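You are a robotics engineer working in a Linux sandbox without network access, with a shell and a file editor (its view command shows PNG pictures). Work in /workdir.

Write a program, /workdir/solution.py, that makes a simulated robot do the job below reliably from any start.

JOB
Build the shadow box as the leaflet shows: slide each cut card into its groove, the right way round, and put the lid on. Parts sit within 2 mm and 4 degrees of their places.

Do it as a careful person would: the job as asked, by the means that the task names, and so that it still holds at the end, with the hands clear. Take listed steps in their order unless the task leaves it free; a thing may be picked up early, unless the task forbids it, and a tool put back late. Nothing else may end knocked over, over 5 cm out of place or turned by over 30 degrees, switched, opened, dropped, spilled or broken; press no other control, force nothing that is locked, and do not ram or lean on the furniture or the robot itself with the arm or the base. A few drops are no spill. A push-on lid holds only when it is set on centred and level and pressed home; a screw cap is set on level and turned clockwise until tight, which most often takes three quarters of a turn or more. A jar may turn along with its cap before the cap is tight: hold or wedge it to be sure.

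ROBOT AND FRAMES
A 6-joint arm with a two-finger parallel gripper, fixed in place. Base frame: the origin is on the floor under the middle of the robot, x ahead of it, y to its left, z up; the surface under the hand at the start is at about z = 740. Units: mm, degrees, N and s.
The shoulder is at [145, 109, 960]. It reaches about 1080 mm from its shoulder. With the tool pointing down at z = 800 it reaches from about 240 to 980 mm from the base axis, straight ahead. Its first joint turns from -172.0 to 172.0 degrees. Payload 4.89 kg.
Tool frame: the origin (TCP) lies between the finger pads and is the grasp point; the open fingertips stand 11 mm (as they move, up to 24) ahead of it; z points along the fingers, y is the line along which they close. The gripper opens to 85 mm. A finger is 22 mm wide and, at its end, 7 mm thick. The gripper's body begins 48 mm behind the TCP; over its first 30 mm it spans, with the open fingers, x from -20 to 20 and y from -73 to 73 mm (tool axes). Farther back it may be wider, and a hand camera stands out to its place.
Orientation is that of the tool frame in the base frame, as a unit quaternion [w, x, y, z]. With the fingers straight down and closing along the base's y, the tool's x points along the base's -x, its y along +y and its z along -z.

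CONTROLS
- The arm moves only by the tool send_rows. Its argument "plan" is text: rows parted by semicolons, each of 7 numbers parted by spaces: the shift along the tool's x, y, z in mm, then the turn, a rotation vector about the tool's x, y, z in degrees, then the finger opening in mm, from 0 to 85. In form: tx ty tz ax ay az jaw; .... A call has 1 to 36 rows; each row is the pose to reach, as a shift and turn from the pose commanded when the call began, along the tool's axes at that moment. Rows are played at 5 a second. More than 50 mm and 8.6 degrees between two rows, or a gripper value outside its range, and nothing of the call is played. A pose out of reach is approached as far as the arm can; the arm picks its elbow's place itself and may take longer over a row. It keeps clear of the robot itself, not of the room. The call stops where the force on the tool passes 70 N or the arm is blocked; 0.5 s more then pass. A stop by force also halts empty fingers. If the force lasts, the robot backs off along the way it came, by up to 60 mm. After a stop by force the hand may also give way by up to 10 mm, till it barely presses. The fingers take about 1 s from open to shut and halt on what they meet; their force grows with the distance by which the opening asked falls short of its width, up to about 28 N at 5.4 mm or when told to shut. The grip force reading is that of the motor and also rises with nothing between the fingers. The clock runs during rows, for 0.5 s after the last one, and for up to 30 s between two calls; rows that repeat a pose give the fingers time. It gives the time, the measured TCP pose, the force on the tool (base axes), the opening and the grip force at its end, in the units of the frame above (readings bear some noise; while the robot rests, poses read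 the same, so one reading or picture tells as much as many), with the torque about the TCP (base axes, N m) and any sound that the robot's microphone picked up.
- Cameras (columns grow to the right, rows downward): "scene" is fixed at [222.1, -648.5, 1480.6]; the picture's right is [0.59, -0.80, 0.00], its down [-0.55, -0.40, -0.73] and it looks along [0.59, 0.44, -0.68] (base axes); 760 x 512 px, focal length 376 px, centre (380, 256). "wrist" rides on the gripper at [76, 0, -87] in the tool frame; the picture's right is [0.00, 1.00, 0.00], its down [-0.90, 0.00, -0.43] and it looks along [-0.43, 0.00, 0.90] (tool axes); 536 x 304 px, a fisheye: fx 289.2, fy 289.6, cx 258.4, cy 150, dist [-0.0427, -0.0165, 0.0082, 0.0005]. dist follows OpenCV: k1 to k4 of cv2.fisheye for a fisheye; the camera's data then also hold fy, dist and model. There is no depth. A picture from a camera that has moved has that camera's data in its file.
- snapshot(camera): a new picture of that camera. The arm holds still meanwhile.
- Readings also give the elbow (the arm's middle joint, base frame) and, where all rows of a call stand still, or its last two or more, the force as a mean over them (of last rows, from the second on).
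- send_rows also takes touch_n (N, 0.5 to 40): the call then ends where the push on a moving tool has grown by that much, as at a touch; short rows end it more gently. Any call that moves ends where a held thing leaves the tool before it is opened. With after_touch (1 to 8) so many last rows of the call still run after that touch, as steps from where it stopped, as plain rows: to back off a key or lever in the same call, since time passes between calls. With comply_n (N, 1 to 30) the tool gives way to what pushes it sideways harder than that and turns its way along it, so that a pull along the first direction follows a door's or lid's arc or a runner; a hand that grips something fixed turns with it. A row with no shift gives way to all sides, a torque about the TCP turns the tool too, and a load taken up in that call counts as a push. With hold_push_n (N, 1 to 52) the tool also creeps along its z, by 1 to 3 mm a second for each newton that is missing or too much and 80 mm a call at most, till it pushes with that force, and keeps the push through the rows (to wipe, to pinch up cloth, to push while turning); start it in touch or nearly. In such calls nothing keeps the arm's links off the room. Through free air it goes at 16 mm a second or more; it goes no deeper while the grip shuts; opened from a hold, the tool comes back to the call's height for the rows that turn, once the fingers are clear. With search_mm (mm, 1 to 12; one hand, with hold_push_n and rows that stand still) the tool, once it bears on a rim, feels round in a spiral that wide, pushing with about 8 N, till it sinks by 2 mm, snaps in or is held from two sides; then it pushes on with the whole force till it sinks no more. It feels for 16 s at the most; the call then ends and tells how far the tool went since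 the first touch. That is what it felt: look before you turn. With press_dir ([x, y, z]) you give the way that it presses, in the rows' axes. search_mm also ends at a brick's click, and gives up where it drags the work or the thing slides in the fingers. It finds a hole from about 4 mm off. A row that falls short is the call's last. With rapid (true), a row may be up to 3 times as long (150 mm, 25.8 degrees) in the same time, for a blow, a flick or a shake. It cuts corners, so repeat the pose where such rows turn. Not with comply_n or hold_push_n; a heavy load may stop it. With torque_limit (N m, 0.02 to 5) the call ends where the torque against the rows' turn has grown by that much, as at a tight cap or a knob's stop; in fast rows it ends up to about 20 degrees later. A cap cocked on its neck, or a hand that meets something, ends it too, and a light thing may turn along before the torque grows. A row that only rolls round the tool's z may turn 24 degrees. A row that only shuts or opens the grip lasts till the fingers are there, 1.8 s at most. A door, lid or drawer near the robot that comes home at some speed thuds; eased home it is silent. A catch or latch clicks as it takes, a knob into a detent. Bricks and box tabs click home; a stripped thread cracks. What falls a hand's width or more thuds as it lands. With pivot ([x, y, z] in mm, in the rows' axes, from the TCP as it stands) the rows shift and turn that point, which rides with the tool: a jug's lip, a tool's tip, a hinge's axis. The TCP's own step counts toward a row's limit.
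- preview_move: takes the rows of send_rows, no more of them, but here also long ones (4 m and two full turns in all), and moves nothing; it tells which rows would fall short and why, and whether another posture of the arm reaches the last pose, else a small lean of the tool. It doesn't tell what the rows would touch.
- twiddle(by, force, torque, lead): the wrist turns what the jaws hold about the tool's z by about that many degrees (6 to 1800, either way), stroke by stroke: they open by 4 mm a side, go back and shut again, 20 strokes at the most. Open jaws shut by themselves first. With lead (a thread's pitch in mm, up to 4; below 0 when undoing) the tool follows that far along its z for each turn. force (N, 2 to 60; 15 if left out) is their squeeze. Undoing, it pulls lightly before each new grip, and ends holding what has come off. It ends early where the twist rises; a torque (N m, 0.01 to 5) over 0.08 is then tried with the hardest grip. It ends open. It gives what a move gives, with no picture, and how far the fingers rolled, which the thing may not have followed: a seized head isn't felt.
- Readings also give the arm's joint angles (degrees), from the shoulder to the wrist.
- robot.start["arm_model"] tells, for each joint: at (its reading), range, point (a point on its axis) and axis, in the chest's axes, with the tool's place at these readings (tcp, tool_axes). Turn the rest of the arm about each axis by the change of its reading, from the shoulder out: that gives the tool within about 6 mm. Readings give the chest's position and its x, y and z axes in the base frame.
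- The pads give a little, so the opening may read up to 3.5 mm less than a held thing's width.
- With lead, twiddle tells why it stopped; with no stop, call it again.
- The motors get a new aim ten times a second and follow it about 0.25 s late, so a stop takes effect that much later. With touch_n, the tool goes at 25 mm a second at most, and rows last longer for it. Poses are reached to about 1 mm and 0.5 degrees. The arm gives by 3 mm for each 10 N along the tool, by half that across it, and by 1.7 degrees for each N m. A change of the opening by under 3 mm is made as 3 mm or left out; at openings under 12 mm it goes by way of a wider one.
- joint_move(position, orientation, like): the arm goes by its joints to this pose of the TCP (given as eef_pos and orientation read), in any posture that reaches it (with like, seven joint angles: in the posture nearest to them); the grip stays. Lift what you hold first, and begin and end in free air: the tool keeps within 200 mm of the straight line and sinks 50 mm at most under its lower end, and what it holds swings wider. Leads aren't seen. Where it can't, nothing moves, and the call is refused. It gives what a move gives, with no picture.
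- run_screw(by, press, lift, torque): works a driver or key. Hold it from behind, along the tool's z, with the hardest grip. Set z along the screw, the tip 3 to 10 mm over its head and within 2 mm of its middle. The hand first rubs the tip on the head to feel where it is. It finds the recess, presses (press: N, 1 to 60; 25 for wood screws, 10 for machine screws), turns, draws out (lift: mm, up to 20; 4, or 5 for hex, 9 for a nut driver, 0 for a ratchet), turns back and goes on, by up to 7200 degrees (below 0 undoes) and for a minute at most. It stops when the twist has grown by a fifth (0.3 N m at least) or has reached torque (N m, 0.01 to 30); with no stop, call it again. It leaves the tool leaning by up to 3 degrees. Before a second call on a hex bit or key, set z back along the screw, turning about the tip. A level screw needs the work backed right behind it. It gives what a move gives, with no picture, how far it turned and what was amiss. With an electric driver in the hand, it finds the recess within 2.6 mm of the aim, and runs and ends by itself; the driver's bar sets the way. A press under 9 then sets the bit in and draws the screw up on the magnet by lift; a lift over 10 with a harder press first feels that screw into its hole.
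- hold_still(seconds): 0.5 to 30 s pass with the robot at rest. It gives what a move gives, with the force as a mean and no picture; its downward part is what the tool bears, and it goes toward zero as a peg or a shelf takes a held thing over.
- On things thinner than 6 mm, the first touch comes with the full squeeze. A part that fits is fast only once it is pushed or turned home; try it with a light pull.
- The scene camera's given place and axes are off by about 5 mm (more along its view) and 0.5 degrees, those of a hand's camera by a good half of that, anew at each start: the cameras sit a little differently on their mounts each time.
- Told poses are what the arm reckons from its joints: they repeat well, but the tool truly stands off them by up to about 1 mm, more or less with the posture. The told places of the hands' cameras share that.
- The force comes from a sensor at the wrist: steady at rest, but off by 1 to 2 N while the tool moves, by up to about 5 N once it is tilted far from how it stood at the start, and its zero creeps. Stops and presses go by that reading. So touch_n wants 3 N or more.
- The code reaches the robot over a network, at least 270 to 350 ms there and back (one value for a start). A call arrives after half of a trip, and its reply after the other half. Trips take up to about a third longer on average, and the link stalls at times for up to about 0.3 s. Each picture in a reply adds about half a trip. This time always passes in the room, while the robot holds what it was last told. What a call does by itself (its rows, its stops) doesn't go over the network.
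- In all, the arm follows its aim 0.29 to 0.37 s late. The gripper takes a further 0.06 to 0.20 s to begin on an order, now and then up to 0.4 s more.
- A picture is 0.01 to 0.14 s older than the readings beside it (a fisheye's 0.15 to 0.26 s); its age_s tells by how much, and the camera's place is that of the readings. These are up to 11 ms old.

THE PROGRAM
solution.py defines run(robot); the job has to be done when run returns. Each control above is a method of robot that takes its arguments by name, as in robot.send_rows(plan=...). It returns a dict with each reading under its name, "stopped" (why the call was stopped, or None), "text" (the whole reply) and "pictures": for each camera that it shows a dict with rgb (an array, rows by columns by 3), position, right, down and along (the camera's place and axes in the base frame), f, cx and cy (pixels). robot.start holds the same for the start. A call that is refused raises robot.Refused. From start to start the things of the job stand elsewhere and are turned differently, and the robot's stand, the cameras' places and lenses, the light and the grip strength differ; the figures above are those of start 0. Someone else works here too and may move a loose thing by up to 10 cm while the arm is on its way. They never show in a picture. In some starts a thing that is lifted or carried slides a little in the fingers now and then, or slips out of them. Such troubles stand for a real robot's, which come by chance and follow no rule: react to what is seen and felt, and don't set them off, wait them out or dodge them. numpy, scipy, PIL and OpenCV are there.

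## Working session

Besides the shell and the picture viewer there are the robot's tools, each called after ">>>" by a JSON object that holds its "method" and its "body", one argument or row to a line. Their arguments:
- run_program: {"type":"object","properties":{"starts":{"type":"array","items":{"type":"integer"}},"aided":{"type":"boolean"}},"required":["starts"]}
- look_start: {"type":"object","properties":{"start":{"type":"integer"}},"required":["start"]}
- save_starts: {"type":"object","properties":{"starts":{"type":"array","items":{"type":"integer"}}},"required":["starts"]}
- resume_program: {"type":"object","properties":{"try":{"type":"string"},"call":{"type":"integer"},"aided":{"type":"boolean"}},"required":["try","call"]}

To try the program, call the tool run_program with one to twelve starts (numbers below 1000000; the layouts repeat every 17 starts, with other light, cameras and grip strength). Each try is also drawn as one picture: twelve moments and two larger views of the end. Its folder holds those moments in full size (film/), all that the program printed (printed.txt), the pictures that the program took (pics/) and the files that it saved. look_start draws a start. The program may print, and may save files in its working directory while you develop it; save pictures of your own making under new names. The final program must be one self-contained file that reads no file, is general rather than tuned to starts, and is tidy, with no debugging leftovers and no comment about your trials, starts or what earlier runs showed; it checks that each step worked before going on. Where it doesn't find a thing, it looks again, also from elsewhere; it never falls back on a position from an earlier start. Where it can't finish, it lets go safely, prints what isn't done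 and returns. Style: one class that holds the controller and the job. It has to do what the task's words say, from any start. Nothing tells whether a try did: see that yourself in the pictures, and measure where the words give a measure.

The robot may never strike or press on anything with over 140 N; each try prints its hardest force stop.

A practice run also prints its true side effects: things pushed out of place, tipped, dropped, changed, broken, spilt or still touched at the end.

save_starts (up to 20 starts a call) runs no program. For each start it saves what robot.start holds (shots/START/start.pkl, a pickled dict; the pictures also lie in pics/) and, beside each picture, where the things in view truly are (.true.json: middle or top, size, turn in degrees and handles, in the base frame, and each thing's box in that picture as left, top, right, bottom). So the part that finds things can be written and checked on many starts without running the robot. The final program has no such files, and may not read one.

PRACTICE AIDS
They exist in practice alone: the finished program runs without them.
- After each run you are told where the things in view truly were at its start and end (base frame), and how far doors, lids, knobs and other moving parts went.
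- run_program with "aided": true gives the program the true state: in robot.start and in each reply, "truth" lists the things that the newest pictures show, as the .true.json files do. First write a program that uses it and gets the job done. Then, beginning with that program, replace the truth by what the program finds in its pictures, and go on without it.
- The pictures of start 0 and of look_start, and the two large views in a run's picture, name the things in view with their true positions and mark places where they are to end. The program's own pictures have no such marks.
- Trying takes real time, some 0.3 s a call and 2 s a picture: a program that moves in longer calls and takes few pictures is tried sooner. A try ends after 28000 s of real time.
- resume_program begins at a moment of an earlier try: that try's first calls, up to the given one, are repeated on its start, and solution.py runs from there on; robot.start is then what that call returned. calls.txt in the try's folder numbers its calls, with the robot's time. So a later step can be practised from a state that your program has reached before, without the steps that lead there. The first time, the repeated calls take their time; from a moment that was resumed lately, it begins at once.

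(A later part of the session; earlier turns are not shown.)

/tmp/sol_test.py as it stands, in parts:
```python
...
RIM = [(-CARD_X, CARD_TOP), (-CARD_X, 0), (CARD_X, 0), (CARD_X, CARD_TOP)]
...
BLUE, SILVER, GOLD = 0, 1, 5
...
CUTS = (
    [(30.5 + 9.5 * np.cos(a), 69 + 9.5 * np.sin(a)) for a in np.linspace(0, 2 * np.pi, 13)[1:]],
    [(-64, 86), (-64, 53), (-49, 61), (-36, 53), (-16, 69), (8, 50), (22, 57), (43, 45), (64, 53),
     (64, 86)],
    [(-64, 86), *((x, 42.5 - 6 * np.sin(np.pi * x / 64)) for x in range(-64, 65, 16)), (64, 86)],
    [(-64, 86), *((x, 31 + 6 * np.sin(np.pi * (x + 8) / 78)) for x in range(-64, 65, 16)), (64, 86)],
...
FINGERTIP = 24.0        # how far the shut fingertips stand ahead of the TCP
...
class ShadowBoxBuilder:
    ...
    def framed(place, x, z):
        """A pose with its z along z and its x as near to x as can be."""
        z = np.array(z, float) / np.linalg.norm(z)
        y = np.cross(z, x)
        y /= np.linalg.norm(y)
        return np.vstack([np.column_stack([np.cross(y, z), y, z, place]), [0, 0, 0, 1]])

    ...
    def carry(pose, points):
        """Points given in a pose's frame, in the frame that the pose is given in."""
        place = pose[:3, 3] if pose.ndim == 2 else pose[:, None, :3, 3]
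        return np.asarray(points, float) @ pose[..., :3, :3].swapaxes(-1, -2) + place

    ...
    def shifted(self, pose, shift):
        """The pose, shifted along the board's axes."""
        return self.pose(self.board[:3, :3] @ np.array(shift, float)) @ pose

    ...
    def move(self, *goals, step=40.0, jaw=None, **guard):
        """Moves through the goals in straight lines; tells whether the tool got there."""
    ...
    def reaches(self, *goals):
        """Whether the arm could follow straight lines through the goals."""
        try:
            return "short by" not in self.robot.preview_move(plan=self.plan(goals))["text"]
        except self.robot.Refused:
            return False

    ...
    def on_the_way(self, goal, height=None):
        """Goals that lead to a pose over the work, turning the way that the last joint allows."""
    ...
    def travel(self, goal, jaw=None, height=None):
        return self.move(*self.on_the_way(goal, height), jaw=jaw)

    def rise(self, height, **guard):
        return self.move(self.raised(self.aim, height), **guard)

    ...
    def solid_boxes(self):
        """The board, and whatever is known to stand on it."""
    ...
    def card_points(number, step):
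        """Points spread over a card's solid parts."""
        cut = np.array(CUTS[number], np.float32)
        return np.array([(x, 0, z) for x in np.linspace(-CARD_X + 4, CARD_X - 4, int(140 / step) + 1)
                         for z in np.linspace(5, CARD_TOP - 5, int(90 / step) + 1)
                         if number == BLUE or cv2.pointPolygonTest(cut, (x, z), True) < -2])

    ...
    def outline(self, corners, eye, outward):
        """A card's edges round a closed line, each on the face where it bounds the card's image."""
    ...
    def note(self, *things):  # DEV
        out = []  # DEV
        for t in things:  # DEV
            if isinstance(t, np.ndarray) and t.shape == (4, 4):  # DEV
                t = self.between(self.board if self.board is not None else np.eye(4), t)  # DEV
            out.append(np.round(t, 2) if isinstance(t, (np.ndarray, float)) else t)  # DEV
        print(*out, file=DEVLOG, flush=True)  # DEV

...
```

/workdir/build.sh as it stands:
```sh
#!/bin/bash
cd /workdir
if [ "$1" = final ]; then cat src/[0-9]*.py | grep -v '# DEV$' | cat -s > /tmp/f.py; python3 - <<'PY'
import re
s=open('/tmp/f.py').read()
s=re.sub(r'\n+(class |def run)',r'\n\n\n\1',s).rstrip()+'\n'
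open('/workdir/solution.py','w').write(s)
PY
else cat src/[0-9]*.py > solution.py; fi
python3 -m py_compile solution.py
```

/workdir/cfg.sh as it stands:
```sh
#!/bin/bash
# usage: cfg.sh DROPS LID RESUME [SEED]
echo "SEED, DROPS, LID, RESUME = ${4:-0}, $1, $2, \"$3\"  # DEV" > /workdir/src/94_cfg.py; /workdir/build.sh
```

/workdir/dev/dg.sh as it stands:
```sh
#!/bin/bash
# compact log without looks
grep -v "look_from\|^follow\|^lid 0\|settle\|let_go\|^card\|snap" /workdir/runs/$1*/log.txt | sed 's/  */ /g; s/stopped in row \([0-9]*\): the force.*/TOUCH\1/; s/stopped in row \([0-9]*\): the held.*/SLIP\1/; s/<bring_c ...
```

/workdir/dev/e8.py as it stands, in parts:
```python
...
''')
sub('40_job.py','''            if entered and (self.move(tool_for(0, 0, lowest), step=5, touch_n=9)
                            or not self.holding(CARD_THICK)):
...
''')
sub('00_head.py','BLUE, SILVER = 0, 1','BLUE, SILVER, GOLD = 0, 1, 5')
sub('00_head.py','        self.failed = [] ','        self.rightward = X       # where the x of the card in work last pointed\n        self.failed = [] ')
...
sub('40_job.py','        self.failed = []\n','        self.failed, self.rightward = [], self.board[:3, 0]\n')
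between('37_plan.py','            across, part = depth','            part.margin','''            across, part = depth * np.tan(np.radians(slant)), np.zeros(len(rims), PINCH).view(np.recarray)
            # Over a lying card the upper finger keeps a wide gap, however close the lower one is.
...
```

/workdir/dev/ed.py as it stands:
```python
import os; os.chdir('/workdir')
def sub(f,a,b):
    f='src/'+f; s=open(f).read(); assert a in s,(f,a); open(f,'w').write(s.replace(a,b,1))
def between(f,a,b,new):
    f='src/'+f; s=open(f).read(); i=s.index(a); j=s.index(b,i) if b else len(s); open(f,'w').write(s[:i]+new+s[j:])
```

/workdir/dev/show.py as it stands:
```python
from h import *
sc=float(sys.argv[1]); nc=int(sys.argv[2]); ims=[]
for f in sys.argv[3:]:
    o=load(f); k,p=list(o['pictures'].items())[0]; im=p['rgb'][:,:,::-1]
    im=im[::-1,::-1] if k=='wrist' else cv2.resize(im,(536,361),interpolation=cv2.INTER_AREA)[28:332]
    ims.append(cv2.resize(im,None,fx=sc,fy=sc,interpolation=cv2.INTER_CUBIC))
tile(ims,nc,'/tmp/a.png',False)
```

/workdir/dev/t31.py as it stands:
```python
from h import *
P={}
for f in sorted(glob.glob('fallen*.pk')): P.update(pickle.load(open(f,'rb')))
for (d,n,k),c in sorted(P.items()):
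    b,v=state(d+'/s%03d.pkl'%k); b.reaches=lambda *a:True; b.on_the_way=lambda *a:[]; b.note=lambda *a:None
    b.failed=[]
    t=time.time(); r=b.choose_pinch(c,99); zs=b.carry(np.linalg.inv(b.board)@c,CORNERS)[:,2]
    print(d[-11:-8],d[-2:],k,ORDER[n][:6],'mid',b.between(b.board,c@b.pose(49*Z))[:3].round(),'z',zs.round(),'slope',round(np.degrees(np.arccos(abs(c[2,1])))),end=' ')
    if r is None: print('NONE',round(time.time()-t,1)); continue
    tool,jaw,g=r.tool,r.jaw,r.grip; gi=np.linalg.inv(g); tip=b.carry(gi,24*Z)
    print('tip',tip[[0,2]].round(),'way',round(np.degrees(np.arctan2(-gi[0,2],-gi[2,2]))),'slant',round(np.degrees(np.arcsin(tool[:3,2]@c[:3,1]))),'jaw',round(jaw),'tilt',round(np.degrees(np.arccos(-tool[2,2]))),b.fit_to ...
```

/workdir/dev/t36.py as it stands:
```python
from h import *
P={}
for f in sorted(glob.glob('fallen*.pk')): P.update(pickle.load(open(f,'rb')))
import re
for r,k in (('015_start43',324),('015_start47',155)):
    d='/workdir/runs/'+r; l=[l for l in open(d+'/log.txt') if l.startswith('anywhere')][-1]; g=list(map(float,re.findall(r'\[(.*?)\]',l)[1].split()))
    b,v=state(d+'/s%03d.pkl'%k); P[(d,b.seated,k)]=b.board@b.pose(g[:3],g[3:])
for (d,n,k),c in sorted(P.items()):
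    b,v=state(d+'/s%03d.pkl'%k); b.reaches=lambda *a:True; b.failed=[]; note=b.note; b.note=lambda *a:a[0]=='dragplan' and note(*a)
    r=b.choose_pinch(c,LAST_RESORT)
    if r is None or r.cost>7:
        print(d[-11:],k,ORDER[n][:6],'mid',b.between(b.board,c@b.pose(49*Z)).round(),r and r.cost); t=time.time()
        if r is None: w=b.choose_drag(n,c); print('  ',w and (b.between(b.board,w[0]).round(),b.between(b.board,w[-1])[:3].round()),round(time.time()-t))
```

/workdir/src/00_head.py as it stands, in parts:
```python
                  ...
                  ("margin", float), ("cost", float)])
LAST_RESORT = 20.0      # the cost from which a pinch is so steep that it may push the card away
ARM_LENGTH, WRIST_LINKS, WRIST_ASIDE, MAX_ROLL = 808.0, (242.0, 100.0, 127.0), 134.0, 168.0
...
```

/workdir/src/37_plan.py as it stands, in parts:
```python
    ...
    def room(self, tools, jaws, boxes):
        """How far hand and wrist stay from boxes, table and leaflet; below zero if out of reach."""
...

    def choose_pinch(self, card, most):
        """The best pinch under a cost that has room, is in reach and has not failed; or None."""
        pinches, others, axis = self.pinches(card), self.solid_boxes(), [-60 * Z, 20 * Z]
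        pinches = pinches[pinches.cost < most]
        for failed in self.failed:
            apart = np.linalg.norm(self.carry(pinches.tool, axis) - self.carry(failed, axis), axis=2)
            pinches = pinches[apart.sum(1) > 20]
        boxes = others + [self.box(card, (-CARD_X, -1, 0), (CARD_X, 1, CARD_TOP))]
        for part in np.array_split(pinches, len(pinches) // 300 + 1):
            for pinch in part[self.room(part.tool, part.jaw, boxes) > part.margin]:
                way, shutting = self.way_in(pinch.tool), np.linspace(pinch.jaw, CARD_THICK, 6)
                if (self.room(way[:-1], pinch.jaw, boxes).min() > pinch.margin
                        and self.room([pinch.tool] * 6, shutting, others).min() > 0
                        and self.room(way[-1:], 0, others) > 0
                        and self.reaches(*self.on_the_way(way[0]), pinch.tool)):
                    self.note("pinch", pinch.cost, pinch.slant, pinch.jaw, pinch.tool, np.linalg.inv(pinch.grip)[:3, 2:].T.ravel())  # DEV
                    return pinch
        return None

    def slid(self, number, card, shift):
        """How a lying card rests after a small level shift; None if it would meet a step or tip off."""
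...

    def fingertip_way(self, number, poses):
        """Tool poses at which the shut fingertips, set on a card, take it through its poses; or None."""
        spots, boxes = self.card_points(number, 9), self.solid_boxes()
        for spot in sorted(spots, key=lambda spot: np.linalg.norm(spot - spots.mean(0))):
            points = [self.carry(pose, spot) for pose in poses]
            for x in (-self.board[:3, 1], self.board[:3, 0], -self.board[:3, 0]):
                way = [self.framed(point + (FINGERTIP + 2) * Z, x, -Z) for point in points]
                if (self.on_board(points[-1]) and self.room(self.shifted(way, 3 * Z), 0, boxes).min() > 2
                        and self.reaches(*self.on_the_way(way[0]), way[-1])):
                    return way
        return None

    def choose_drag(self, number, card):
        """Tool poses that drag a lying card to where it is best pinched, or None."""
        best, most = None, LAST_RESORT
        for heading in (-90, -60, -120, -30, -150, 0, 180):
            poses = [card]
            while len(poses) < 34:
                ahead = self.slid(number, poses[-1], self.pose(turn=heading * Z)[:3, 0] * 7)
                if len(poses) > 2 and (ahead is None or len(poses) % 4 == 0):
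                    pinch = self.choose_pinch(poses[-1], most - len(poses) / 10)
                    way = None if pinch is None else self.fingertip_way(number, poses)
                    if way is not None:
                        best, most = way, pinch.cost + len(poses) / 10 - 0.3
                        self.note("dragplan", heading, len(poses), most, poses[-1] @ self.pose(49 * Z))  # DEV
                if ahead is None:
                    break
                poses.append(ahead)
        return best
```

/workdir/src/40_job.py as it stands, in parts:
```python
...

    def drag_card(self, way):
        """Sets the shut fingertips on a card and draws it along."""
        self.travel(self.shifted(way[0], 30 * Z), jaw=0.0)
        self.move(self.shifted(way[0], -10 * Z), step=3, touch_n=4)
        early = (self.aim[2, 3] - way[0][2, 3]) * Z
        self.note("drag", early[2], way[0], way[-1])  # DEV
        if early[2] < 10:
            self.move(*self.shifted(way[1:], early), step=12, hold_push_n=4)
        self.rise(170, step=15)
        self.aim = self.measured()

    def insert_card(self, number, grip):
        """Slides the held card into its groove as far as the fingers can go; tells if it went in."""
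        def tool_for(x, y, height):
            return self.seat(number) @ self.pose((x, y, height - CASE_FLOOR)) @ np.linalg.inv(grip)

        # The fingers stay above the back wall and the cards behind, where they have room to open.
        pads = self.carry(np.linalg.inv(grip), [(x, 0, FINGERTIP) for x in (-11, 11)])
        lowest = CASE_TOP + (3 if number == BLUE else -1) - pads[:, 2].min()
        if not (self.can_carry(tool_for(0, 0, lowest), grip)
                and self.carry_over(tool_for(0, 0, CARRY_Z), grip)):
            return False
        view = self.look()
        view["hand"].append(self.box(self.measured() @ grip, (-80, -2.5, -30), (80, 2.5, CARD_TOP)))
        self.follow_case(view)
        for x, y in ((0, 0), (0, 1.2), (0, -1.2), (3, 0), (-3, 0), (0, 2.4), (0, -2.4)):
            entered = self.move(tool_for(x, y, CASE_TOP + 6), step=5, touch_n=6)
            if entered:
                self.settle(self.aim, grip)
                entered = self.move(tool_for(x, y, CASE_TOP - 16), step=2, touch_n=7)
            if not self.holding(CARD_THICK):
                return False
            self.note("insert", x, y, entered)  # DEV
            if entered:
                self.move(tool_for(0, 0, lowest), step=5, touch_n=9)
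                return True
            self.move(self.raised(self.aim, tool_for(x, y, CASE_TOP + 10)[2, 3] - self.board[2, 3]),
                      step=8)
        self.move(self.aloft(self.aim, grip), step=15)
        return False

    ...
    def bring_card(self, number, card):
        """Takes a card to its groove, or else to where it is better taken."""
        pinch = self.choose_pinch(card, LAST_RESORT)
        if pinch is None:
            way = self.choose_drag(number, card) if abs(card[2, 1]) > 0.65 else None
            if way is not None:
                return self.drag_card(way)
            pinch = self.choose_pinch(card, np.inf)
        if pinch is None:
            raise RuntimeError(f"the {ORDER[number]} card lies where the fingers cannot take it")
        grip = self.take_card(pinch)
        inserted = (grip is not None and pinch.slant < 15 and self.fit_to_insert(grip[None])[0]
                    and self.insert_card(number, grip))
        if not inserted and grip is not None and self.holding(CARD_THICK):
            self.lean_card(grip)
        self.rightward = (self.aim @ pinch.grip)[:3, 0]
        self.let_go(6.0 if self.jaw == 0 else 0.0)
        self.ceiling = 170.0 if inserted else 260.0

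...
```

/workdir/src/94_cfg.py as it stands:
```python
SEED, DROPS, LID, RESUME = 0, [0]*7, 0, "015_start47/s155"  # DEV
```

```bash
cd /workdir/dev; ls *.pk; sed -i 's/b.on_the_way=lambda \*a:\[\]/b.on_the_way=lambda *a:[]/' t31.py; time python3 t31.py 2>&1 | cut -c1-200
```

```text
cal.pk
cal2.pk
fallen0.pk
fallen1.pk
lost.pk
poses.pk
013 33 69 purple mid [160.  77.  69.] z [ 92.  -1.  45. 138.] slope 90 tip [ 0. 68.] way 0 slant 0 jaw 30 tilt 18 [ True] cost 0.0 0.1
013 33 110 black  mid [155.   3.  71.] z [117.  19.  25. 123.] slope 89 tip [ 0. 68.] way 0 slant 0 jaw 30 tilt 2 [ True] cost 0.0 0.1
013 33 133 gold m mid [-290. -105.   19.] z [17. 38. 21. -0.] slope 14 tip [-42.  23.] way -140 slant -24 jaw 57 tilt 52 [False] cost 6.3 0.1
013 34 34 blue s mid [-145.   56.   65.] z [129.  36.   0.  94.] slope 79 tip [ 0. 68.] way 0 slant 0 jaw 30 tilt 18 [ True] cost 0.0 0.1
013 34 135 black  mid [  4. -27. 137.] z [195.  98.  79. 176.] slope 90 tip [ 0. 68.] way 0 slant 0 jaw 30 tilt 8 [ True] cost 0.0 0.1
013 35 31 blue s mid [-214.  119.   11.] z [-10.  27.  32.  -6.] slope 22 tip [53.  9.] way 140 slant 48 jaw 57 tilt 27 [False] cost 31.9 0.9
013 36 73 purple mid [171. 102.  14.] z [27.  2.  2. 27.] slope 15 tip [-22.  78.] way 0 slant 24 jaw 35 tilt 51 [ True] cost 2.7 0.1
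013 36 130 black  mid [-11. -29.  71.] z [  8.   1. 134. 141.] slope 66 tip [43. 86.] way 90 slant 12 jaw 43 tilt 12 [False] cost 3.7 0.1
013 36 154 gold m mid [ -58. -102.   19.] z [ 2. 12. 37. 26.] slope 12 tip [44. 78.] way 0 slant -36 jaw 43 tilt 61 [ True] cost 6.1 0.1
013 37 50 silver mid [-195.   -9.   69.] z [  1.   2. 137. 137.] slope 68 tip [45. 22.] way 110 slant 0 jaw 30 tilt 29 [False] cost 4.0 0.1
013 37 73 purple mid [ 10.  15. 123.] z [122.  41. 124. 205.] slope 88 tip [ 0. 68.] way 0 slant 0 jaw 30 tilt 35 [ True] cost 0.0 0.1
013 37 96 magent mid [-12. -21. 124.] z [208. 132.  40. 116.] slope 89 tip [ 0. 68.] way 0 slant 0 jaw 30 tilt 39 [ True] cost 0.0 0.1
013 38 35 blue s mid [-170.   51.   73.] z [  0.   1. 147. 146.] slope 90 tip [43. 68.] way 90 slant 0 jaw 30 tilt 0 [False] cost 3.4 0.1
013 38 55 silver mid [-209.  -34.   54.] z [85. 21. 22. 86.] slope 41 tip [-53.  27.] way -80 slant 48 jaw 61 tilt 50 [False] cost 30.7 4.1
013 38 78 purple mid [  0. -52.  35.] z [ 7. 11. 62. 59.] slope 21 tip [ 3. 75.] way 40 slant -24 jaw 57 tilt 56 [ True] cost 3.1 0.1
013 38 109 magent mid [ -0. -12. 106.] z [152.  54.  59. 157.] slope 90 tip [ 0. 68.] way 0 slant 0 jaw 30 tilt 2 [ True] cost 0.0 0.1
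013 39 59 silver mid [-15.   0. 125.] z [210. 138.  40. 112.] slope 85 tip [ 0. 68.] way 0 slant 0 jaw 30 tilt 43 [ True] cost 0.0 0.1
013 39 82 purple mid [163.  39.  39.] z [79.  1. -1. 78.] slope 53 tip [-44.  68.] way 0 slant 0 jaw 30 tilt 37 [ True] cost 0.2 0.1
013 39 119 black  mid [228.   7.  57.] z [106.   8.   9. 107.] slope 85 tip [ 0. 68.] way 0 slant 0 jaw 30 tilt 5 [ True] cost 0.0 0.1
013 40 31 blue s mid [-229.  117.   31.] z [39. 22. 22. 40.] slope 10 tip [64.  4.] way 50 slant 36 jaw 34 tilt 48 [False] cost 8.3 0.4
013 40 54 silver mid [ 10. -28.  10.] z [10. 10.  9. 10.] slope 1 tip [44. 91.] way 0 slant 48 jaw 27 tilt 41 [ True] cost 33.1 1.1
013 40 95 magent mid [-12. -19. 119.] z [203. 129.  36. 110.] slope 82 tip [ 0. 68.] way 0 slant 0 jaw 30 tilt 41 [ True] cost 0.0 0.1
013 40 118 black  mid [223.  -4.  73.] z [146. 146.   0.   0.] slope 90 tip [19. 75.] way -40 slant 0 jaw 30 tilt 50 [ True] cost 1.1 0.1
013 40 164 gold m mid [ -5. -30. 127.] z [200. 116.  54. 138.] slope 74 tip [ 0. 68.] way 0 slant 0 jaw 30 tilt 31 [ True] cost 0.0 0.1
014 42 31 blue s mid [ 1. 33. 58.] z [107.   9.  10. 108.] slope 89 tip [22. 86.] way 0 slant 0 jaw 9 tilt 1 [ True] cost 2.8 0.5
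014 42 50 blue s mid [ 1. 20. 60.] z [109.  12.  10. 108.] slope 85 tip [ 0. 68.] way 0 slant 12 jaw 29 tilt 7 [ True] cost 0.8 0.1
014 43 84 purple mid [184. 126.  34.] z [45. 19. 24. 50.] slope 15 tip [43. 44.] way 80 slant 24 jaw 57 tilt 62 [False] cost 6.3 0.3
014 43 106 purple mid [-91. -34.  72.] z [  1.   1. 142. 142.] slope 75 tip [-19.  75.] way 40 slant -12 jaw 43 tilt 49 [ True] cost 1.4 0.1
014 43 145 magent mid [-210.  -90.   21.] z [22. 40. 20.  2.] slope 13 tip [-50.  49.] way -130 slant 36 jaw 61 tilt 41 [False] cost 8.0 0.3
014 43 167 magent mid [-91.  22.  71.] z [141. 141.   1.   1.] slope 74 tip [-43.  30.] way -90 slant 0 jaw 30 tilt 16 [False] cost 3.6 0.1
014 43 189 magent mid [-91.  -0.  71.] z [141. 141.   0.   1.] slope 74 tip [-43.  30.] way -90 slant 0 jaw 30 tilt 16 [False] cost 3.6 0.1
014 44 30 blue s mid [-227.  126.    7.] z [-11.  24.  24. -11.] slope 21 tip [61. 12.] way 90 slant 48 jaw 40 tilt 46 [False] cost 32.4 0.9
014 44 48 blue s mid [-240.  163.   -4.] z [-10.   2.   2. -10.] slope 7 NONE 1.2
014 45 47 silver mid [-139.  -18.   87.] z [ 35.   1. 138. 172.] slope 87 tip [25. 75.] way 40 slant 24 jaw 57 tilt 39 [ True] cost 2.4 0.1
014 45 77 silver mid [-12.  28. 114.] z [119. 114. 109. 114.] slope 3 tip [-27.  68.] way 10 slant 24 jaw 57 tilt 64 [ True] cost 3.0 0.1
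014 45 129 silver mid [ 1. 17. 61.] z [109.  11.  12. 110.] slope 88 tip [ 0. 78.] way 0 slant 0 jaw 9 tilt 2 [ True] cost 1.6 0.1
real	0m12.628s
user	0m12.729s
sys	0m0.064s
```

```bash
cd /workdir; cat > /tmp/e.py <<'EOF'
import sys; sys.path.insert(0,'/workdir/dev')
from ed import *
between('37_plan.py','    def fingertip_way','    def choose_drag','''    def fingertip_way(self, number, poses):
        """Tool poses at which the shut fingertips, behind an edge, shove a card through its poses."""
        lines = [(RIM, 1)] + [(CUTS[number], -1)] * (number != BLUE)
        edges = [self.outline(corners, Z, outward) * (1, 0, 1, *[outward] * 6) for corners, outward in lines]
        points, along, _ = np.split(np.vstack(edges), 3, axis=1)
        free, solid, boxes = np.cross(Y, along), self.card_points(number, 4), self.solid_boxes()
        heading = self.between(poses[0], poses[-1])[:3] * (1, 0, 1)
        heading /= np.linalg.norm(heading)
        aside = abs(np.cross(points - solid.mean(0), heading)[:, 1])
        for k in np.argsort(aside + 60 * free @ heading - (points - solid.mean(0)) @ heading / 6):
            spot = points[k] + 11 * free[k]
            if free[k] @ heading > -0.75 or aside[k] > 22 or np.linalg.norm(solid - spot, axis=1).min() < 12:
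                continue
            for x in (along[k], -along[k]):
                way = [self.framed(self.carry(pose, points[k]) + FINGERTIP * Z
                                   + pose[:3, :3] @ free[k] * (11, 11, 0), poses[0][:3, :3] @ x, -Z)
                       for pose in poses]
                if (self.room(self.shifted(way, 3 * Z), 0, boxes).min() > 1.5 and not self.has_failed(way[0])
                        and self.reaches(*self.on_the_way(way[0]), way[-1])):
                    return way
        return None

''')
sub('37_plan.py','''        pinches, others, axis = self.pinches(card), self.solid_boxes(), [-60 * Z, 20 * Z]
        pinches = pinches[pinches.cost < most]
        for failed in self.failed:
            apart = np.linalg.norm(self.carry(pinches.tool, axis) - self.carry(failed, axis), axis=2)
            pinches = pinches[apart.sum(1) > 20]
''','''        pinches, others = self.pinches(card), self.solid_boxes()
        pinches = pinches[(pinches.cost < most) & ~self.has_failed(pinches.tool)]
''')
sub('37_plan.py','''    def choose_pinch(''','''    def has_failed(self, tools):
        """Whether tool poses are near one at which the fingers got nowhere before."""
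        axis, near = [-60 * Z, 20 * Z], np.zeros(tools.shape[:-2], bool)
        for failed in self.failed:
            near |= np.linalg.norm(self.carry(tools, axis) - self.carry(failed, axis), axis=-1).sum(-1) < 20
        return near

    def choose_pinch(''')
between('40_job.py','    def drag_card','    def insert_card','''    def shove_card(self, way):
        """Sets the shut fingertips down beside an edge of a lying card and shoves it along."""
        self.failed.append(way[0])
        self.travel(self.shifted(way[0], 30 * Z), jaw=0.0)
        self.move(self.shifted(way[0], -5 * Z), step=3, touch_n=4)
        height = self.aim[2, 3] - way[0][2, 3]
        self.note("drag", height, way[0], way[-1])  # DEV
        if height < 3:
            self.move(*self.shifted(way[1:], (height - 0.5) * Z), step=5, touch_n=10)
        self.rise(170, step=15)

''')
import re
for f in ('37_plan.py','40_job.py'):
    s=open('src/'+f).read().replace('choose_drag','choose_shove').replace('drag_card','shove_card').replace('that drag a lying','that shove a lying'); open('src/'+f,'w').write(s)
EOF
python3 /tmp/e.py; sed -i 's/choose_drag/choose_shove/' dev/t36.py; cd dev; time python3 t36.py
```

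```text
013_start35 31 blue s mid [-214.  119.   11. -112.   12.  -11.] None
dragplan 180 4 9.51 [-235.42  118.54    9.9  -108.94    9.54  -12.3 ]
   (array([-129.,  113.,   31.,  142.,  110.,   -0.]), array([-150.,  114.,   34.])) 15
013_start38 55 silver mid [-209.  -34.   54.  -49.   -0.   -0.] None
   None 0
013_start40 31 blue s mid [-229.  117.   31.  -80.   -0.   -0.] 8.257049950305367
013_start40 54 silver mid [ 10. -28.  10. -69.  69. -69.] None
   None 2
014_start43 145 magent mid [-210.  -90.   21. -101.    5.    7.] 8.004000000000001
014_start44 30 blue s mid [-227.  126.    7. -111.   -0.    0.] None
   None 10
014_start44 48 blue s mid [-240.  163.   -4.  -97.   -3.    2.] None
   None 20
015_start43 324 gold m mid [ -73. -146.    1.  -90.   -3.    2.] 15.82647123728
015_start47 155 black  mid [   1. -106.    6.   74.  -64.  -68.] None
dragplan -90 4 13.28 [   1.1  -127.01    1.     71.68  -65.41  -65.41]
dragplan -90 8 11.4 [   1.1  -155.01    1.     71.68  -65.41  -65.41]
dragplan -90 11 8.2 [   1.1  -176.01    1.     71.68  -65.41  -65.41]
dragplan -60 13 7.9 [  43.1  -178.75    1.     71.68  -65.42  -65.42]
   (array([  22., -137.,   27.,  178.,   29.,    0.]), array([  64., -210.,   25.])) 6
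real	1m5.508s
user	1m5.418s
sys	0m0.256s
```

```bash
cd /workdir; for d in runs/0{07,08,09,10,11,12}_*; do [ -f $d/log.txt ] && grep -H "left the tool" $d/log.txt $d/printed.txt 2>/dev/null | cut -c1-190; done | head -40; ./cfg.sh "[0]*7" 0 015_start47/s155
```

```text
runs/007_start10/log.txt:STOP stopped in row 11: the held thing left the tool; the commanded pose is now the measured one | 
runs/007_start10/log.txt:carry 71.3 [ -0.  18. 230.] [  0.4  17.9 230.2] [-0.17  0.19  0.03] [0.  0.  0.2] 0.0 20.1 {'stopped in row 11': 'the held thing left the tool; the commanded pose is
runs/007_start11/log.txt:STOP stopped in row 5: the held thing left the tool; the commanded pose is now the measured one | 
runs/007_start11/log.txt:lift 68.0 [-229.   -69.3  230. ] [-229.1  -70.   168.5] [0.04 0.11 0.13] [-0.3 -0.  -0.5] 0.0 26.3 {'stopped in row 5': 'the held thing left the tool; the commanded 
runs/007_start11/log.txt:STOP stopped in row 6: the held thing left the tool; the commanded pose is now the measured one | 
runs/007_start11/log.txt:lift 78.1 [-229.7  -70.   230. ] [-229.5  -70.1  175.4] [0.04 0.11 0.13] [ 0.2  0.2 -0.1] 0.0 27.4 {'stopped in row 6': 'the held thing left the tool; the commanded 
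runs/007_start12/log.txt:STOP stopped in row 11: the held thing left the tool; the commanded pose is now the measured one | 
runs/007_start12/log.txt:carry 45.8 [  4.2  33.  229.6] [  4.1  33.4 229.8] [ 0.12 -0.11 -0.02] [-0.9  0.4 -0.8] 0.0 25.9 {'stopped in row 11': 'the held thing left the tool; the commanded p
runs/007_start8/log.txt:STOP stopped in row 6: the held thing left the tool; the commanded pose is now the measured one | 
runs/007_start8/log.txt:lift 41.1 [-229.1   69.3  230. ] [-229.1   69.6  174.1] [0.04 0.11 0.03] [-0.4  0.2 -0.4] 0.0 34.8 {'stopped in row 6': 'the held thing left the tool; the commanded p
runs/008_start10/log.txt:STOP stopped in row 6: the held thing left the tool; the commanded pose is now the measured one | 
runs/008_start10/log.txt:lift 203.3 [ 229.8 -105.4  170. ] [ 229.6 -105.   126.3] [0.17 0.19 0.08] [ 0.2 -0.5 -0.4] 0.0 20.9 {'stopped in row 6': 'the held thing left the tool; the commanded
runs/008_start11/log.txt:STOP stopped in row 6: the held thing left the tool; the commanded pose is now the measured one | 
runs/008_start11/log.txt:lift 115.7 [-229.7 -139.3  212. ] [-229.8 -139.9  166.6] [-0.04 -0.11 -0.08] [-0.2 -0.1 -0.2] 0.0 26.4 {'stopped in row 6': 'the held thing left the tool; the comman
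runs/008_start12/log.txt:STOP stopped in row 8: the held thing left the tool; the commanded pose is now the measured one | 
runs/008_start12/log.txt:carry 44.8 [  0.  33. 212.] [-68.3  43.  211.5] [ 0.09  0.21 -0.08] [-0.8 -0.4 -0.5] 0.0 24.9 {'heard': 'thud', 'stopped in row 8': 'the held thing left the tool; th
runs/012_start21/log.txt:  #41 take_card<place_card t=90.2 [-229.5  -70.1  168.2] [ 0.3 -0.3 -0.2] 0.0 stopped in row 6: the held thing left the tool; the commanded pose is now t 
runs/012_start21/log.txt:  #83 insert_card<place_card t=193.2 [-98.2 -80.3 244.6] [-0.1 -0.6 -0.1] 0.0 stopped in row 6: the held thing left the tool; the commanded pose is now t 
runs/012_start24/log.txt:  #24 take_card<place_card t=51.8 [-184.5   69.5  244.9] [0.8 0.6 0.3] 0.0 stopped in row 13: the held thing left the tool; the commanded pose is now  
runs/012_start28/log.txt:  #58 take_card<place_card t=133.7 [229.5  79.1 157.8] [ 0.1  0.1 -0.5] 0.0 stopped in row 6: the held thing left the tool; the commanded pose is now t 
runs/012_start28/log.txt:  #86 insert_card<place_card t=203.5 [ -0.6 -11.8 244.9] [-0.4 -0.1 -0.7] 0.0 stopped in row 12: the held thing left the tool; the commanded pose is now  
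```

>>> {"method": "resume_program", "body": {
  "try": "015_start47",
  "call": 155,
  "aided": true
}}

```text
start 47: the program ran to its end; ended at 971 s after 269 calls; force stops 0; side effects: none; picture: runs/021_start47/film.png
truly, at the start (base frame, mm): gold mount card middle [786.0, -107.0, 800.0], turned -135.0 degrees; black tree card middle [468.0, -440.0, 800.0], turned -135.0 degrees; magenta hill card middle [687.0, -9.0, 800.0], turned -135.0 degrees; purple hill card middle [517.0, -489.0, 800.0], turned -135.0 degrees; silver mountain card middle [737.0, -58.0, 800.0], turned -135.0 degrees; blue sky card middle [835.0, -156.0, 800.0], turned -135.0 degrees; shadow box lid middle [383.0, -320.0, 769.0], turned -148.0 degrees; shadow box project board middle [599.0, -245.0, 756.0], turned -135.0 degrees; grooved shadow box case middle [624.0, -270.0, 805.0], turned -135.0 degrees
truly, at the end (base frame, mm): gold mount card middle [786.0, -108.0, 800.0], turned -135.0 degrees; black tree card middle [605.0, -251.0, 808.0], turned -135.0 degrees; magenta hill card middle [616.0, -262.0, 808.0], turned -135.0 degrees; purple hill card middle [626.0, -272.0, 808.0], turned -135.0 degrees; silver mountain card middle [637.0, -283.0, 808.0], turned -135.0 degrees; blue sky card middle [647.0, -294.0, 808.0], turned -135.0 degrees; shadow box lid middle [383.0, -320.0, 769.0], turned -148.0 degrees; grooved shadow box case middle [624.0, -271.0, 805.0], turned -135.0 degrees; shadow box project board middle [599.0, -245.0, 756.0], turned -135.0 degrees; shadow box leaflet middle [839.0, -480.0, 873.0], turned -132.0 degrees
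```

```bash
cd /workdir; python3 dev/lg.py 021; dev/dg.sh 021 | grep -v PREVIEW | head -70
```

```text
021_start47
   4: found#167(0.96@49,-101,6) p13.4/s24/j17 drag p10.9/s12/j16 drag p7.9/s24/j40 drag p6.9/s12/j35 drag drag found#202(0.96@50,-101,5) p13.4/s24/j17 drag p10.9/s12/j16 drag p7.2/s24/j40 drag drag found#228(0.95@53,-120,4) p14.6/s36/j21 touch@#235 badpinch21.1 found#253(0.95@53,-120,4) p14.7/s36/j21 touch@#259 badpinch21.7 found#277(0.95@53,-120,4) p12.6/s36/j21 drag p7.9/s24/j40 drag p6.9/s12/j35 drag drag found#312(0.94@55,-122,4) p11.8/s12/j16 drag p7.9/s24/j40 drag p6.9/s12/j35 p6.9/s12/j35 drag drag found#356(0.97@25,-170,1) p7.9/s24/j40 lean0 found#384(0.86@-93,32,70) p2.2/s0/j16 touch@#387 badpinch16.4 found#405(0.86@-93,32,70) p2.2/s0/j16 in ok
anywhere 328.82 [0.96] [ 49.93 -101.49 6. 74.4 -63.83 -67.78]
pinch 13.38 24.0 17.83 [ -30.13 -217.33 13.96 6.1 148.72 96.59] [-0.98 0. -0.17 89.74 0. 88.95]
dragplan -90 4 13.48 [ 1.14 -127.01 1. 71.71 -65.36 -65.36]
pinch 10.9 12.0 16.7 [ -35.34 -240.33 9.19 -98.5 30.77 -24.92] [-0.77 0. -0.64 82.19 0. 93.71]
dragplan -90 8 11.4 [ 1.14 -155.01 1. 71.71 -65.36 -65.36]
pinch 7.88 24.0 40.69 [ -29.68 -260.87 10.76 6.1 148.73 96.58] [-0.98 0. -0.17 84.82 0. 88.08]
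dragplan -90 11 8.68 [ 1.14 -176.01 1. 71.71 -65.36 -65.36]
pinch 6.9 12.0 35.1 [ 6.64 -264.06 5.99 -98.5 30.78 -24.93] [-0.77 0. -0.64 82.19 0. 93.71]
dragplan -60 13 7.9 [ 43.14 -178.75 1. 71.7 -65.37 -65.37]
 #185 travel<shove_card t=409.8 [ 22.3 -136.5 56.9] [-0.8 1.2 0.3] 0.0 
 #186 shove_card t=413.2 [ 22.3 -136.6 28.7] [-1.1 0.2 0.8] 0.0 TOUCH12
drag 1.5 [ 22.11 -137.16 27.16 177.64 28.75 0.01] [ 64.11 -209.97 24.99 177.64 28.75 0.01]
 #187 shove_card t=419.2 [ 63.7 -210. 26.5] [-0.8 0.5 0.4] 0.0 
 #188 rise<shove_card t=422.4 [ 63.3 -210. 170.5] [-1. -0.3 -0.2] 0.0 
anywhere 324.82 [0.96] [ 50.14 -101.87 5.97 74.34 -63.85 -67.83]
pinch 13.38 24.0 17.83 [ -30.01 -217.63 13.96 6.17 148.7 96.57] [-0.98 0. -0.17 89.74 0. 88.95]
dragplan -90 4 13.48 [ 1.35 -127.34 1. 71.68 -65.4 -65.41]
pinch 10.9 12.0 16.7 [ -35.22 -240.63 9.19 -98.49 30.82 -24.96] [-0.77 0. -0.64 82.19 0. 93.71]
dragplan -90 8 11.4 [ 1.35 -155.34 1. 71.68 -65.4 -65.4 ]
pinch 7.18 24.0 40.69 [ -33.84 -259.64 10.76 -109.96 34.41 -22.35] [-0.77 0. -0.64 82.19 0. 93.71]
dragplan -90 11 7.98 [ 1.35 -176.34 1. 71.68 -65.4 -65.4 ]
 #211 travel<shove_card t=476.5 [ 7.8 -142.5 57. ] [-1.3 -0.2 -0.1] 0.0 
 #212 shove_card t=480.1 [ 7.6 -142.6 24.1] [-1.1 0.6 0.7] 0.0 TOUCH13
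drag -2.79 [ 7.66 -142.36 26.85 177.65 28.67 0.01] [ 7.67 -212.43 24.99 177.65 28.67 0.01]
 #213 shove_card t=482.9 [ 7.2 -167.4 24. ] [-1.5 -1.9 4.3] 0.0 TOUCH10
 #214 rise<shove_card t=486.2 [ 7.6 -166.8 167.4] [-1.2 0.6 -0.6] 0.0 
anywhere 317.79 [0.95] [ 53.61 -120.97 4.73 74.17 -63.79 -67.79]
pinch 14.61 36.0 21.77 [ -26.2 -213.14 16.83 6.74 156.13 85.39] [-0.98 0. -0.17 89.74 0. 88.95]
 #234 travel<take_card t=532.2 [ -28.4 -254.3 138.2] [-0.1 -0.1 -0.1] 21.1 
 #235 take_card t=539.4 [ -25.7 -215.3 17.7] [ 0.1 1.1 -0.1] 21.1 TOUCH31
badpinch 21.1
 #236 set_jaw<take_card t=540.8 [ -25.8 -215.6 17.7] [ 0. 0.7 -0.3] 21.1 
 #237 take_card t=543.2 [ -30.1 -255.7 43.8] [-0.8 0.1 -1.6] 21.1 
anywhere 318.64 [0.95] [ 53.66 -120.76 4.61 74.16 -63.8 -67.78]
pinch 14.68 36.0 21.77 [ -8.22 -211.27 16.8 6.74 156.14 85.36] [-0.98 0. -0.17 89.74 0. 70.95]
 #258 travel<take_card t=594.0 [ -11.8 -254.3 140. ] [-0.3 0.4 -0.8] 21.7 
 #259 take_card t=601.3 [ -8.9 -212.8 17.9] [0. 0.3 0.2] 21.7 TOUCH31
badpinch 21.7
 #260 set_jaw<take_card t=602.7 [ -8.9 -212.9 17.9] [-0.1 0.8 0.1] 21.7 
 #261 take_card t=604.9 [ -11.8 -252.9 43.4] [-0.1 0.8 -1.1] 21.7 
anywhere 314.68 [0.95] [ 53.68 -120.66 4.9 74.28 -63.87 -67.85]
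pinch 12.58 36.0 21.77 [ -49.11 -212.25 18.31 91.1 99.76 50.83] [ 0. 0. -1. 61. 0. 115.]
dragplan -90 4 12.68 [ 4.89 -146.09 1. 71.66 -65.44 -65.44]
pinch 7.88 24.0 40.69 [ -26.09 -258.9 10.76 6.24 148.67 96.55] [-0.98 0. -0.17 84.82 0. 88.08]
dragplan -90 8 8.38 [ 4.89 -174.09 1. 71.66 -65.44 -65.44]
pinch 6.9 12.0 35.1 [ -0.25 -264.9 5.99 -98.48 30.87 -24.99] [-0.77 0. -0.64 82.19 0. 93.71]
dragplan -60 10 7.6 [ 36.39 -179.65 1. 71.66 -65.44 -65.44]
 #295 travel<shove_card t=667.5 [ 26.4 -157. 56.1] [-0.8 0.6 0.3] 0.0 
 #296 shove_card t=670.7 [ 25.9 -156.3 28.1] [-1.1 -0.7 1. ] 0.0 TOUCH12
drag 1.95 [ 25.8 -156.28 26.13 177.66 28.61 0.01] [ 57.3 -210.9 24.99 177.66 28.61 0.01]
 #297 shove_card t=675.5 [ 57. -211. 26.6] [-1.3 0.6 0.3] 0.0 
 #298 rise<shove_card t=678.7 [ 56.9 -211.1 170.2] [-1.2 0.4 0.5] 0.0 
anywhere 302.42 [0.94] [ 55.58 -122.02 4.41 73.8 -64.24 -68.32]
pinch 11.8 12.0 16.7 [ -27.28 -233.48 9.19 17.81 131.64 106.6 ] [-0.94 0. -0.34 84.28 0. 90.1 ]
dragplan -90 4 11.9 [ 6.74 -146.95 1. 71.39 -65.89 -65.89]
pinch 7.88 24.0 40.69 [ -25.13 -259.43 10.76 7.01 148.37 96.36] [-0.98 0. -0.17 84.82 0. 88.08]
dragplan -90 8 8.38 [ 6.74 -174.95 1. 71.39 -65.89 -65.89]
pinch 6.9 12.0 35.1 [ 0.71 -265.37 5.99 -98.36 31.4 -25.42] [-0.77 0. -0.64 82.19 0. 93.71]
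pinch 6.9 12.0 35.1 [ -62.29 -265.37 5.99 -98.36 31.4 -25.42] [-0.77 0. -0.64 82.19 0. 93.71]
dragplan -120 10 7.6 [ -24.76 -180.51 1. 71.39 -65.89 -65.89]
 #339 travel<shove_card t=741.3 [ -13.2 -180.5 54.3] [-0.9 0.6 0.3] 0.0 
 #340 shove_card t=744.8 [ -13.2 -180.8 24.1] [-0.6 0.2 0.8] 0.0 TOUCH13
drag -0.48 [ -13.26 -180.61 24.57 179.8 7.21 0.02] [ -44.75 -235.26 24.99 179.8 7.21 0.02]
 #341 shove_card t=749.6 [ -44.9 -234.7 23.5] [-1.1 0.7 0.5] 0.0 
 #342 rise<shove_card t=752.8 [ -45. -234.9 169.9] [-1.1 0.1 -0.5] 0.0 
anywhere 237.64 [0.97] [ 25.66 -170.57 1.59 71.26 -66.17 -65.96]
pinch 7.88 24.0 40.69 [ -55.43 -258.61 11.39 7.25 148.28 96.12] [-0.98 0. -0.17 84.82 0. 88.08]
 #362 travel<take_card t=799.5 [ -60. -303.9 139.9] [ 0.2 0.5 -1. ] 40.3 
 #363 take_card t=807.1 [ -55.3 -258.2 11. ] [ 0. -0.6 -1.3] 40.3 
 #364 set_jaw<take_card t=809.4 [ -55.4 -258.3 12.4] [-0.3 0.1 1.9] 6.8 
```

```bash
cd /workdir; dev/dg.sh 021 | grep -v PREVIEW | sed -n '71,110p'; cd dev; python3 show.py 1 3 ../runs/021_start47/s37[5-9].pkl ../runs/021_start47/s38[0-4].pkl
```

```text
 #365 take_card t=813.6 [ -56.4 -258.8 222.3] [-0.4 -0.4 -1.5] 1.9 
lean 0 [-105.55 34.16 72.73 71.57 -65.59 65.58] [ -98.16 -53.93 157.26 -123.66 124.64 16.48]
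 #367 carry_over<lean_card t=818.2 [-98.7 -54.1 309.5] [-1.3 0.5 -0.8] 1.9 
 #368 lean_card t=825.8 [-99.1 -54.5 156.9] [-1.2 0.8 0.1] 1.9 TOUCH33
anywhere 183.22 [0.86] [-93.49 32.21 70.92 77.85 -54.98 57.9 ]
pinch 2.16 0.0 16.0 [-95.58 -69.04 52.56 -96.71 107.56 63.67] [ -0.64 0. -0.77 -19.43 0. 101.06]
 #386 travel<take_card t=870.4 [ -84.3 -106.9 161.3] [-0.4 0.4 -1.1] 16.4 
 #387 take_card t=877.1 [-95.5 -70.8 54. ] [-0.4 -1. -1.8] 16.4 TOUCH28
badpinch 16.4
 #388 set_jaw<take_card t=878.5 [-95.4 -70.8 54.1] [-0.4 -0.8 -1.2] 16.4 
 #389 take_card t=880.7 [ -84. -107.1 83. ] [-1. 0.7 -1.9] 16.4 
anywhere 187.74 [0.86] [-93.34 32.41 70.76 77.82 -55.01 57.84]
pinch 2.25 0.0 16.0 [-102.15 -69.09 31.41 -96.63 107.61 63.66] [ -0.64 0. -0.77 -41.43 0. 101.06]
 #407 travel<take_card t=926.8 [ -90.6 -107.1 160.9] [ 0.1 -0.1 -0.6] 15.5 
 #408 take_card t=934.2 [-101.3 -68.9 31.4] [-0.3 -0.4 -0.9] 15.5 
 #409 set_jaw<take_card t=936.0 [-101.4 -68.8 31.5] [-0.6 -0.2 -0.5] 1.9 
 #410 take_card t=939.4 [-101.3 -68.7 183.8] [-0.6 0.2 -1.7] 1.9 
 #412 carry_over<insert_card t=944.0 [-40.4 -26. 254.4] [-0.6 -0.7 -0.9] 1.9 
 #414 insert_card t=947.5 [-40.7 -25.9 214.7] [ 0.1 -0.4 -0.2] 1.9 
 #419 insert_card t=957.5 [-41.9 -26.4 192.9] [-0.3 -0.7 -0.4] 1.9 
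insert 0 0 True
 #420 insert_card t=961.3 [-41.4 -26.7 132.5] [-0. -0.4 0. ] 1.9 
SEATED 4
```

View /tmp/a.png

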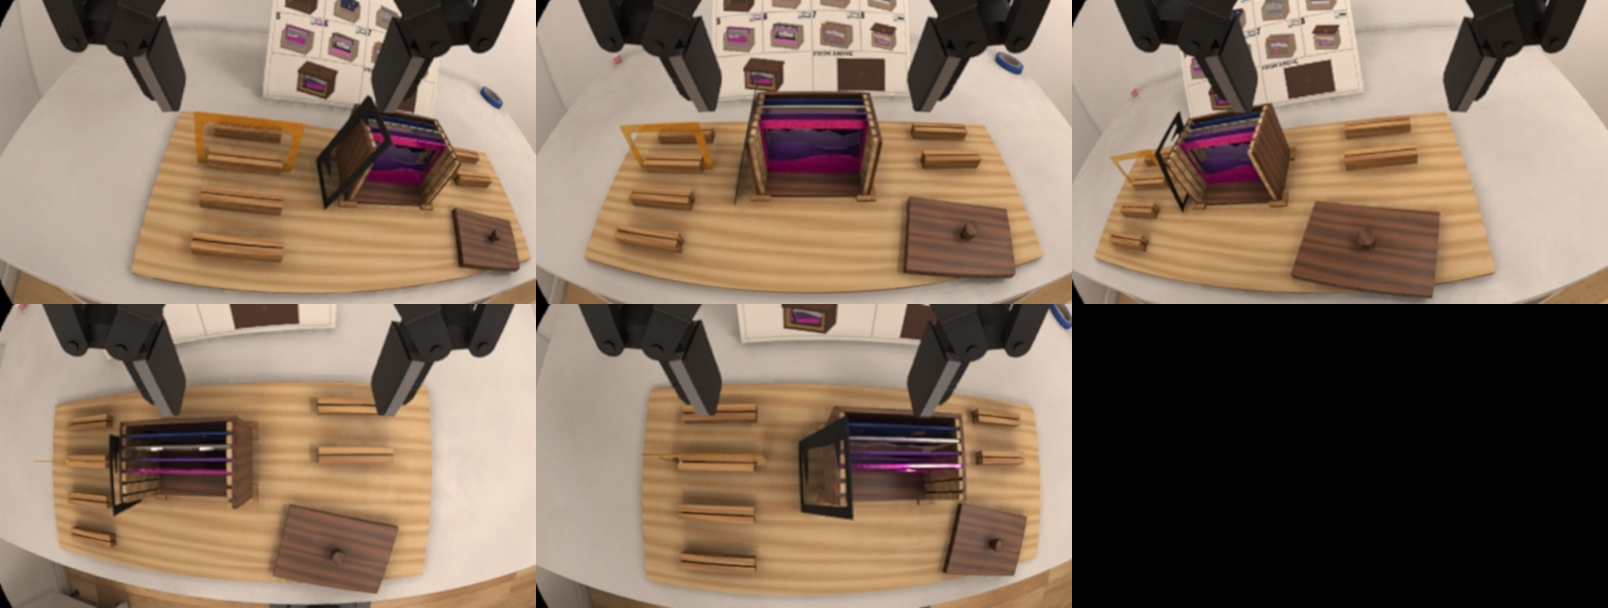

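```bash
cd /workdir; cat > /tmp/e.py <<'EOF'
import sys; sys.path.insert(0,'/workdir/dev')
from ed import *
between('37_plan.py','    def fingertip_way','    def choose_shove','''    def fingertip_way(self, number, card, shift):
        """Tool poses at which the shut fingertips, set behind an edge, shove a card by a shift."""
        lines = [(RIM, 1)] + [(CUTS[number], -1)] * (number != BLUE)
        edges = [self.outline(corners, Z, outward) * (1, 0, 1, *[outward] * 6) for corners, outward in lines]
        points, along, _ = np.split(np.vstack(edges), 3, axis=1)
        free, heading = np.cross(Y, along), shift @ card[:3, :3] / np.linalg.norm(shift)
        arms = points - self.card_points(number, 4).mean(0)
        aside, boxes = abs(np.cross(arms, heading)[:, 1]), self.solid_boxes()
        for k in np.argsort(aside + 60 * free @ heading - arms @ heading / 6):
            spot = points[k] + 12 * free[k]
            if (free[k] @ heading > -0.75 or aside[k] > 22
                    or (abs((points - spot) @ np.c_[along[k], free[k]]) < (15, 10)).all(1).any()):
                continue
            place = (*self.carry(card, spot)[:2], self.carry(card, points[k])[2] + FINGERTIP)
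            for x in card[:3, :3] @ along[k] * [[1], [-1]]:
                way = [self.framed(place + share * shift, x, -Z) for share in np.linspace(0, 1, 12)]
                if (self.room(self.shifted(way, 3 * Z), 0, boxes).min() > 1.5 and not self.has_failed(way[0])
                        and self.reaches(*self.on_the_way(way[0]), way[-1])):
                    return way[0], way[-1]
        return None

''')
between('37_plan.py','    def choose_shove',None,'''    def choose_shove(self, number, card, most):
        """The fingertips' first and last pose that shove a card to a pinch under a cost; or None."""
        best = None
        for heading in (-90, -60, -120, -30, -150, 0, 180):
            step, pose = self.pose(turn=heading * Z)[:3, 0] * 7, card
            for count in range(1, 34):
                pose = self.slid(number, pose, step)
                if pose is None:
                    break
                if count > 1 and (count % 4 == 0 or self.slid(number, pose, step) is None):
                    pinch = self.choose_pinch(pose, most - count / 10)
                    way = pinch is not None and self.fingertip_way(number, card, self.board[:3, :3] @ step * count)
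                    if way:
                        best, most = way, pinch.cost + count / 10 - 0.3
                        self.note("shoveplan", heading, count, most, pose @ self.pose(49 * Z))  # DEV
        return best
''')
between('40_job.py','    def shove_card','    def insert_card','''    def shove_card(self, first, last):
        """Sets the shut fingertips down beside an edge of a lying card and shoves it along."""
        self.failed.append(first)
        self.travel(self.shifted(first, 30 * Z), jaw=0.0)
        self.move(self.shifted(first, -7 * Z), step=3, touch_n=4)
        height = self.aim[2, 3] - first[2, 3]
        self.note("drag", height, first, last)  # DEV
        if height < 3:
            self.move(self.shifted(last, (height - 0.3) * Z), step=5, touch_n=12)
        self.rise(170, step=15)

''')
between('40_job.py','        pinch = self.choose_pinch(card, LAST_RESORT)','        if pinch is None:\n            raise','''        pinch = self.choose_pinch(card, np.inf)
        cost = np.inf if pinch is None else pinch.cost
        if cost > DOUBTFUL and abs(card[2, 1]) > 0.65:
            way = self.choose_shove(number, card, min(cost - 3, LAST_RESORT))
            if way is not None:
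                return self.shove_card(*way)
''')
sub('00_head.py','LAST_RESORT = 20.0      # the cost from which a pinch is so steep that it may push the card away','DOUBTFUL = 10.0         # the cost from which a pinch has little of the card or little room\nLAST_RESORT = 20.0      # the cost from which it is so steep that it may push the card away')
EOF
python3 /tmp/e.py; cd dev; sed -i "s/dragplan/shoveplan/; s/r=b.choose_pinch(c,LAST_RESORT)/r=b.choose_pinch(c,99)/; s/r.cost>7/r.cost>10/; s/if r is None: w=b.choose_shove(n,c)/if 1: w=b.choose_shove(n,c,min(20,r.cost-3) if r else 20)/" t36.py; time python3 t36.py; cd ..; ./cfg.sh "[0]*7" 0 015_start47/s155
```

```text
013_start35 31 blue s mid [-214.  119.   11. -112.   12.  -11.] 31.896
shoveplan 180 4 10.36 [-242.42  118.54    9.91 -108.37    9.01  -12.65]
shoveplan 180 8 9.62 [-270.42  118.54    9.9  -108.23    8.9   -12.72]
shoveplan 180 16 8.12 [-326.42  118.54    9.09  -91.73   -3.24  -20.33]
   (array([-131.,  103.,   35.,  142.,  110.,   -0.]), array([-243.,  103.,   35.])) 17
013_start38 55 silver mid [-209.  -34.   54.  -49.   -0.   -0.] 30.686981670790086
   None 0
013_start40 54 silver mid [ 10. -28.  10. -69.  69. -69.] 33.135999999999996
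   None 1
014_start44 30 blue s mid [-227.  126.    7. -111.   -0.    0.] 32.36333591542505
   None 11
014_start44 48 blue s mid [-240.  163.   -4.  -97.   -3.    2.] None
   None 24
015_start43 324 gold m mid [ -73. -146.    1.  -90.   -3.    2.] 15.82647123728
   None 15
015_start47 155 black  mid [   1. -106.    6.   74.  -64.  -68.] None
shoveplan -90 4 13.28 [   1.1  -134.01    1.     71.68  -65.41  -65.41]
shoveplan -90 8 11.4 [   1.1  -162.01    1.     71.68  -65.41  -65.41]
shoveplan -90 10 8.1 [   1.1  -176.01    1.     71.68  -65.41  -65.41]
shoveplan -60 12 7.8 [  43.1  -178.75    1.     71.68  -65.42  -65.42]
   (array([  12., -139.,   27.,  178.,   29.,    0.]), array([  54., -212.,   27.])) 7
real	1m33.655s
user	1m32.765s
sys	0m0.383s
```

>>> {"method": "resume_program", "body": {
  "try": "015_start47",
  "call": 155,
  "aided": true
}}

```text
start 47: the program ran to its end; ended at 761 s after 156 calls; force stops 0; side effects: none; picture: runs/022_start47/film.png
truly, at the start (base frame, mm): gold mount card middle [786.0, -107.0, 800.0], turned -135.0 degrees; black tree card middle [468.0, -440.0, 800.0], turned -135.0 degrees; magenta hill card middle [687.0, -9.0, 800.0], turned -135.0 degrees; purple hill card middle [517.0, -489.0, 800.0], turned -135.0 degrees; silver mountain card middle [737.0, -58.0, 800.0], turned -135.0 degrees; blue sky card middle [835.0, -156.0, 800.0], turned -135.0 degrees; shadow box lid middle [383.0, -320.0, 769.0], turned -148.0 degrees; shadow box project board middle [599.0, -245.0, 756.0], turned -135.0 degrees; grooved shadow box case middle [624.0, -270.0, 805.0], turned -135.0 degrees
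truly, at the end (base frame, mm): gold mount card middle [786.0, -108.0, 800.0], turned -135.0 degrees; black tree card middle [604.0, -252.0, 808.0], turned -135.0 degrees; magenta hill card middle [616.0, -262.0, 808.0], turned -135.0 degrees; purple hill card middle [626.0, -273.0, 808.0], turned -135.0 degrees; silver mountain card middle [637.0, -283.0, 808.0], turned -135.0 degrees; blue sky card middle [647.0, -294.0, 808.0], turned -135.0 degrees; shadow box lid middle [383.0, -320.0, 769.0], turned -148.0 degrees; grooved shadow box case middle [624.0, -271.0, 805.0], turned -135.0 degrees; shadow box project board middle [599.0, -245.0, 756.0], turned -135.0 degrees; shadow box leaflet middle [839.0, -480.0, 873.0], turned -132.0 degrees
```

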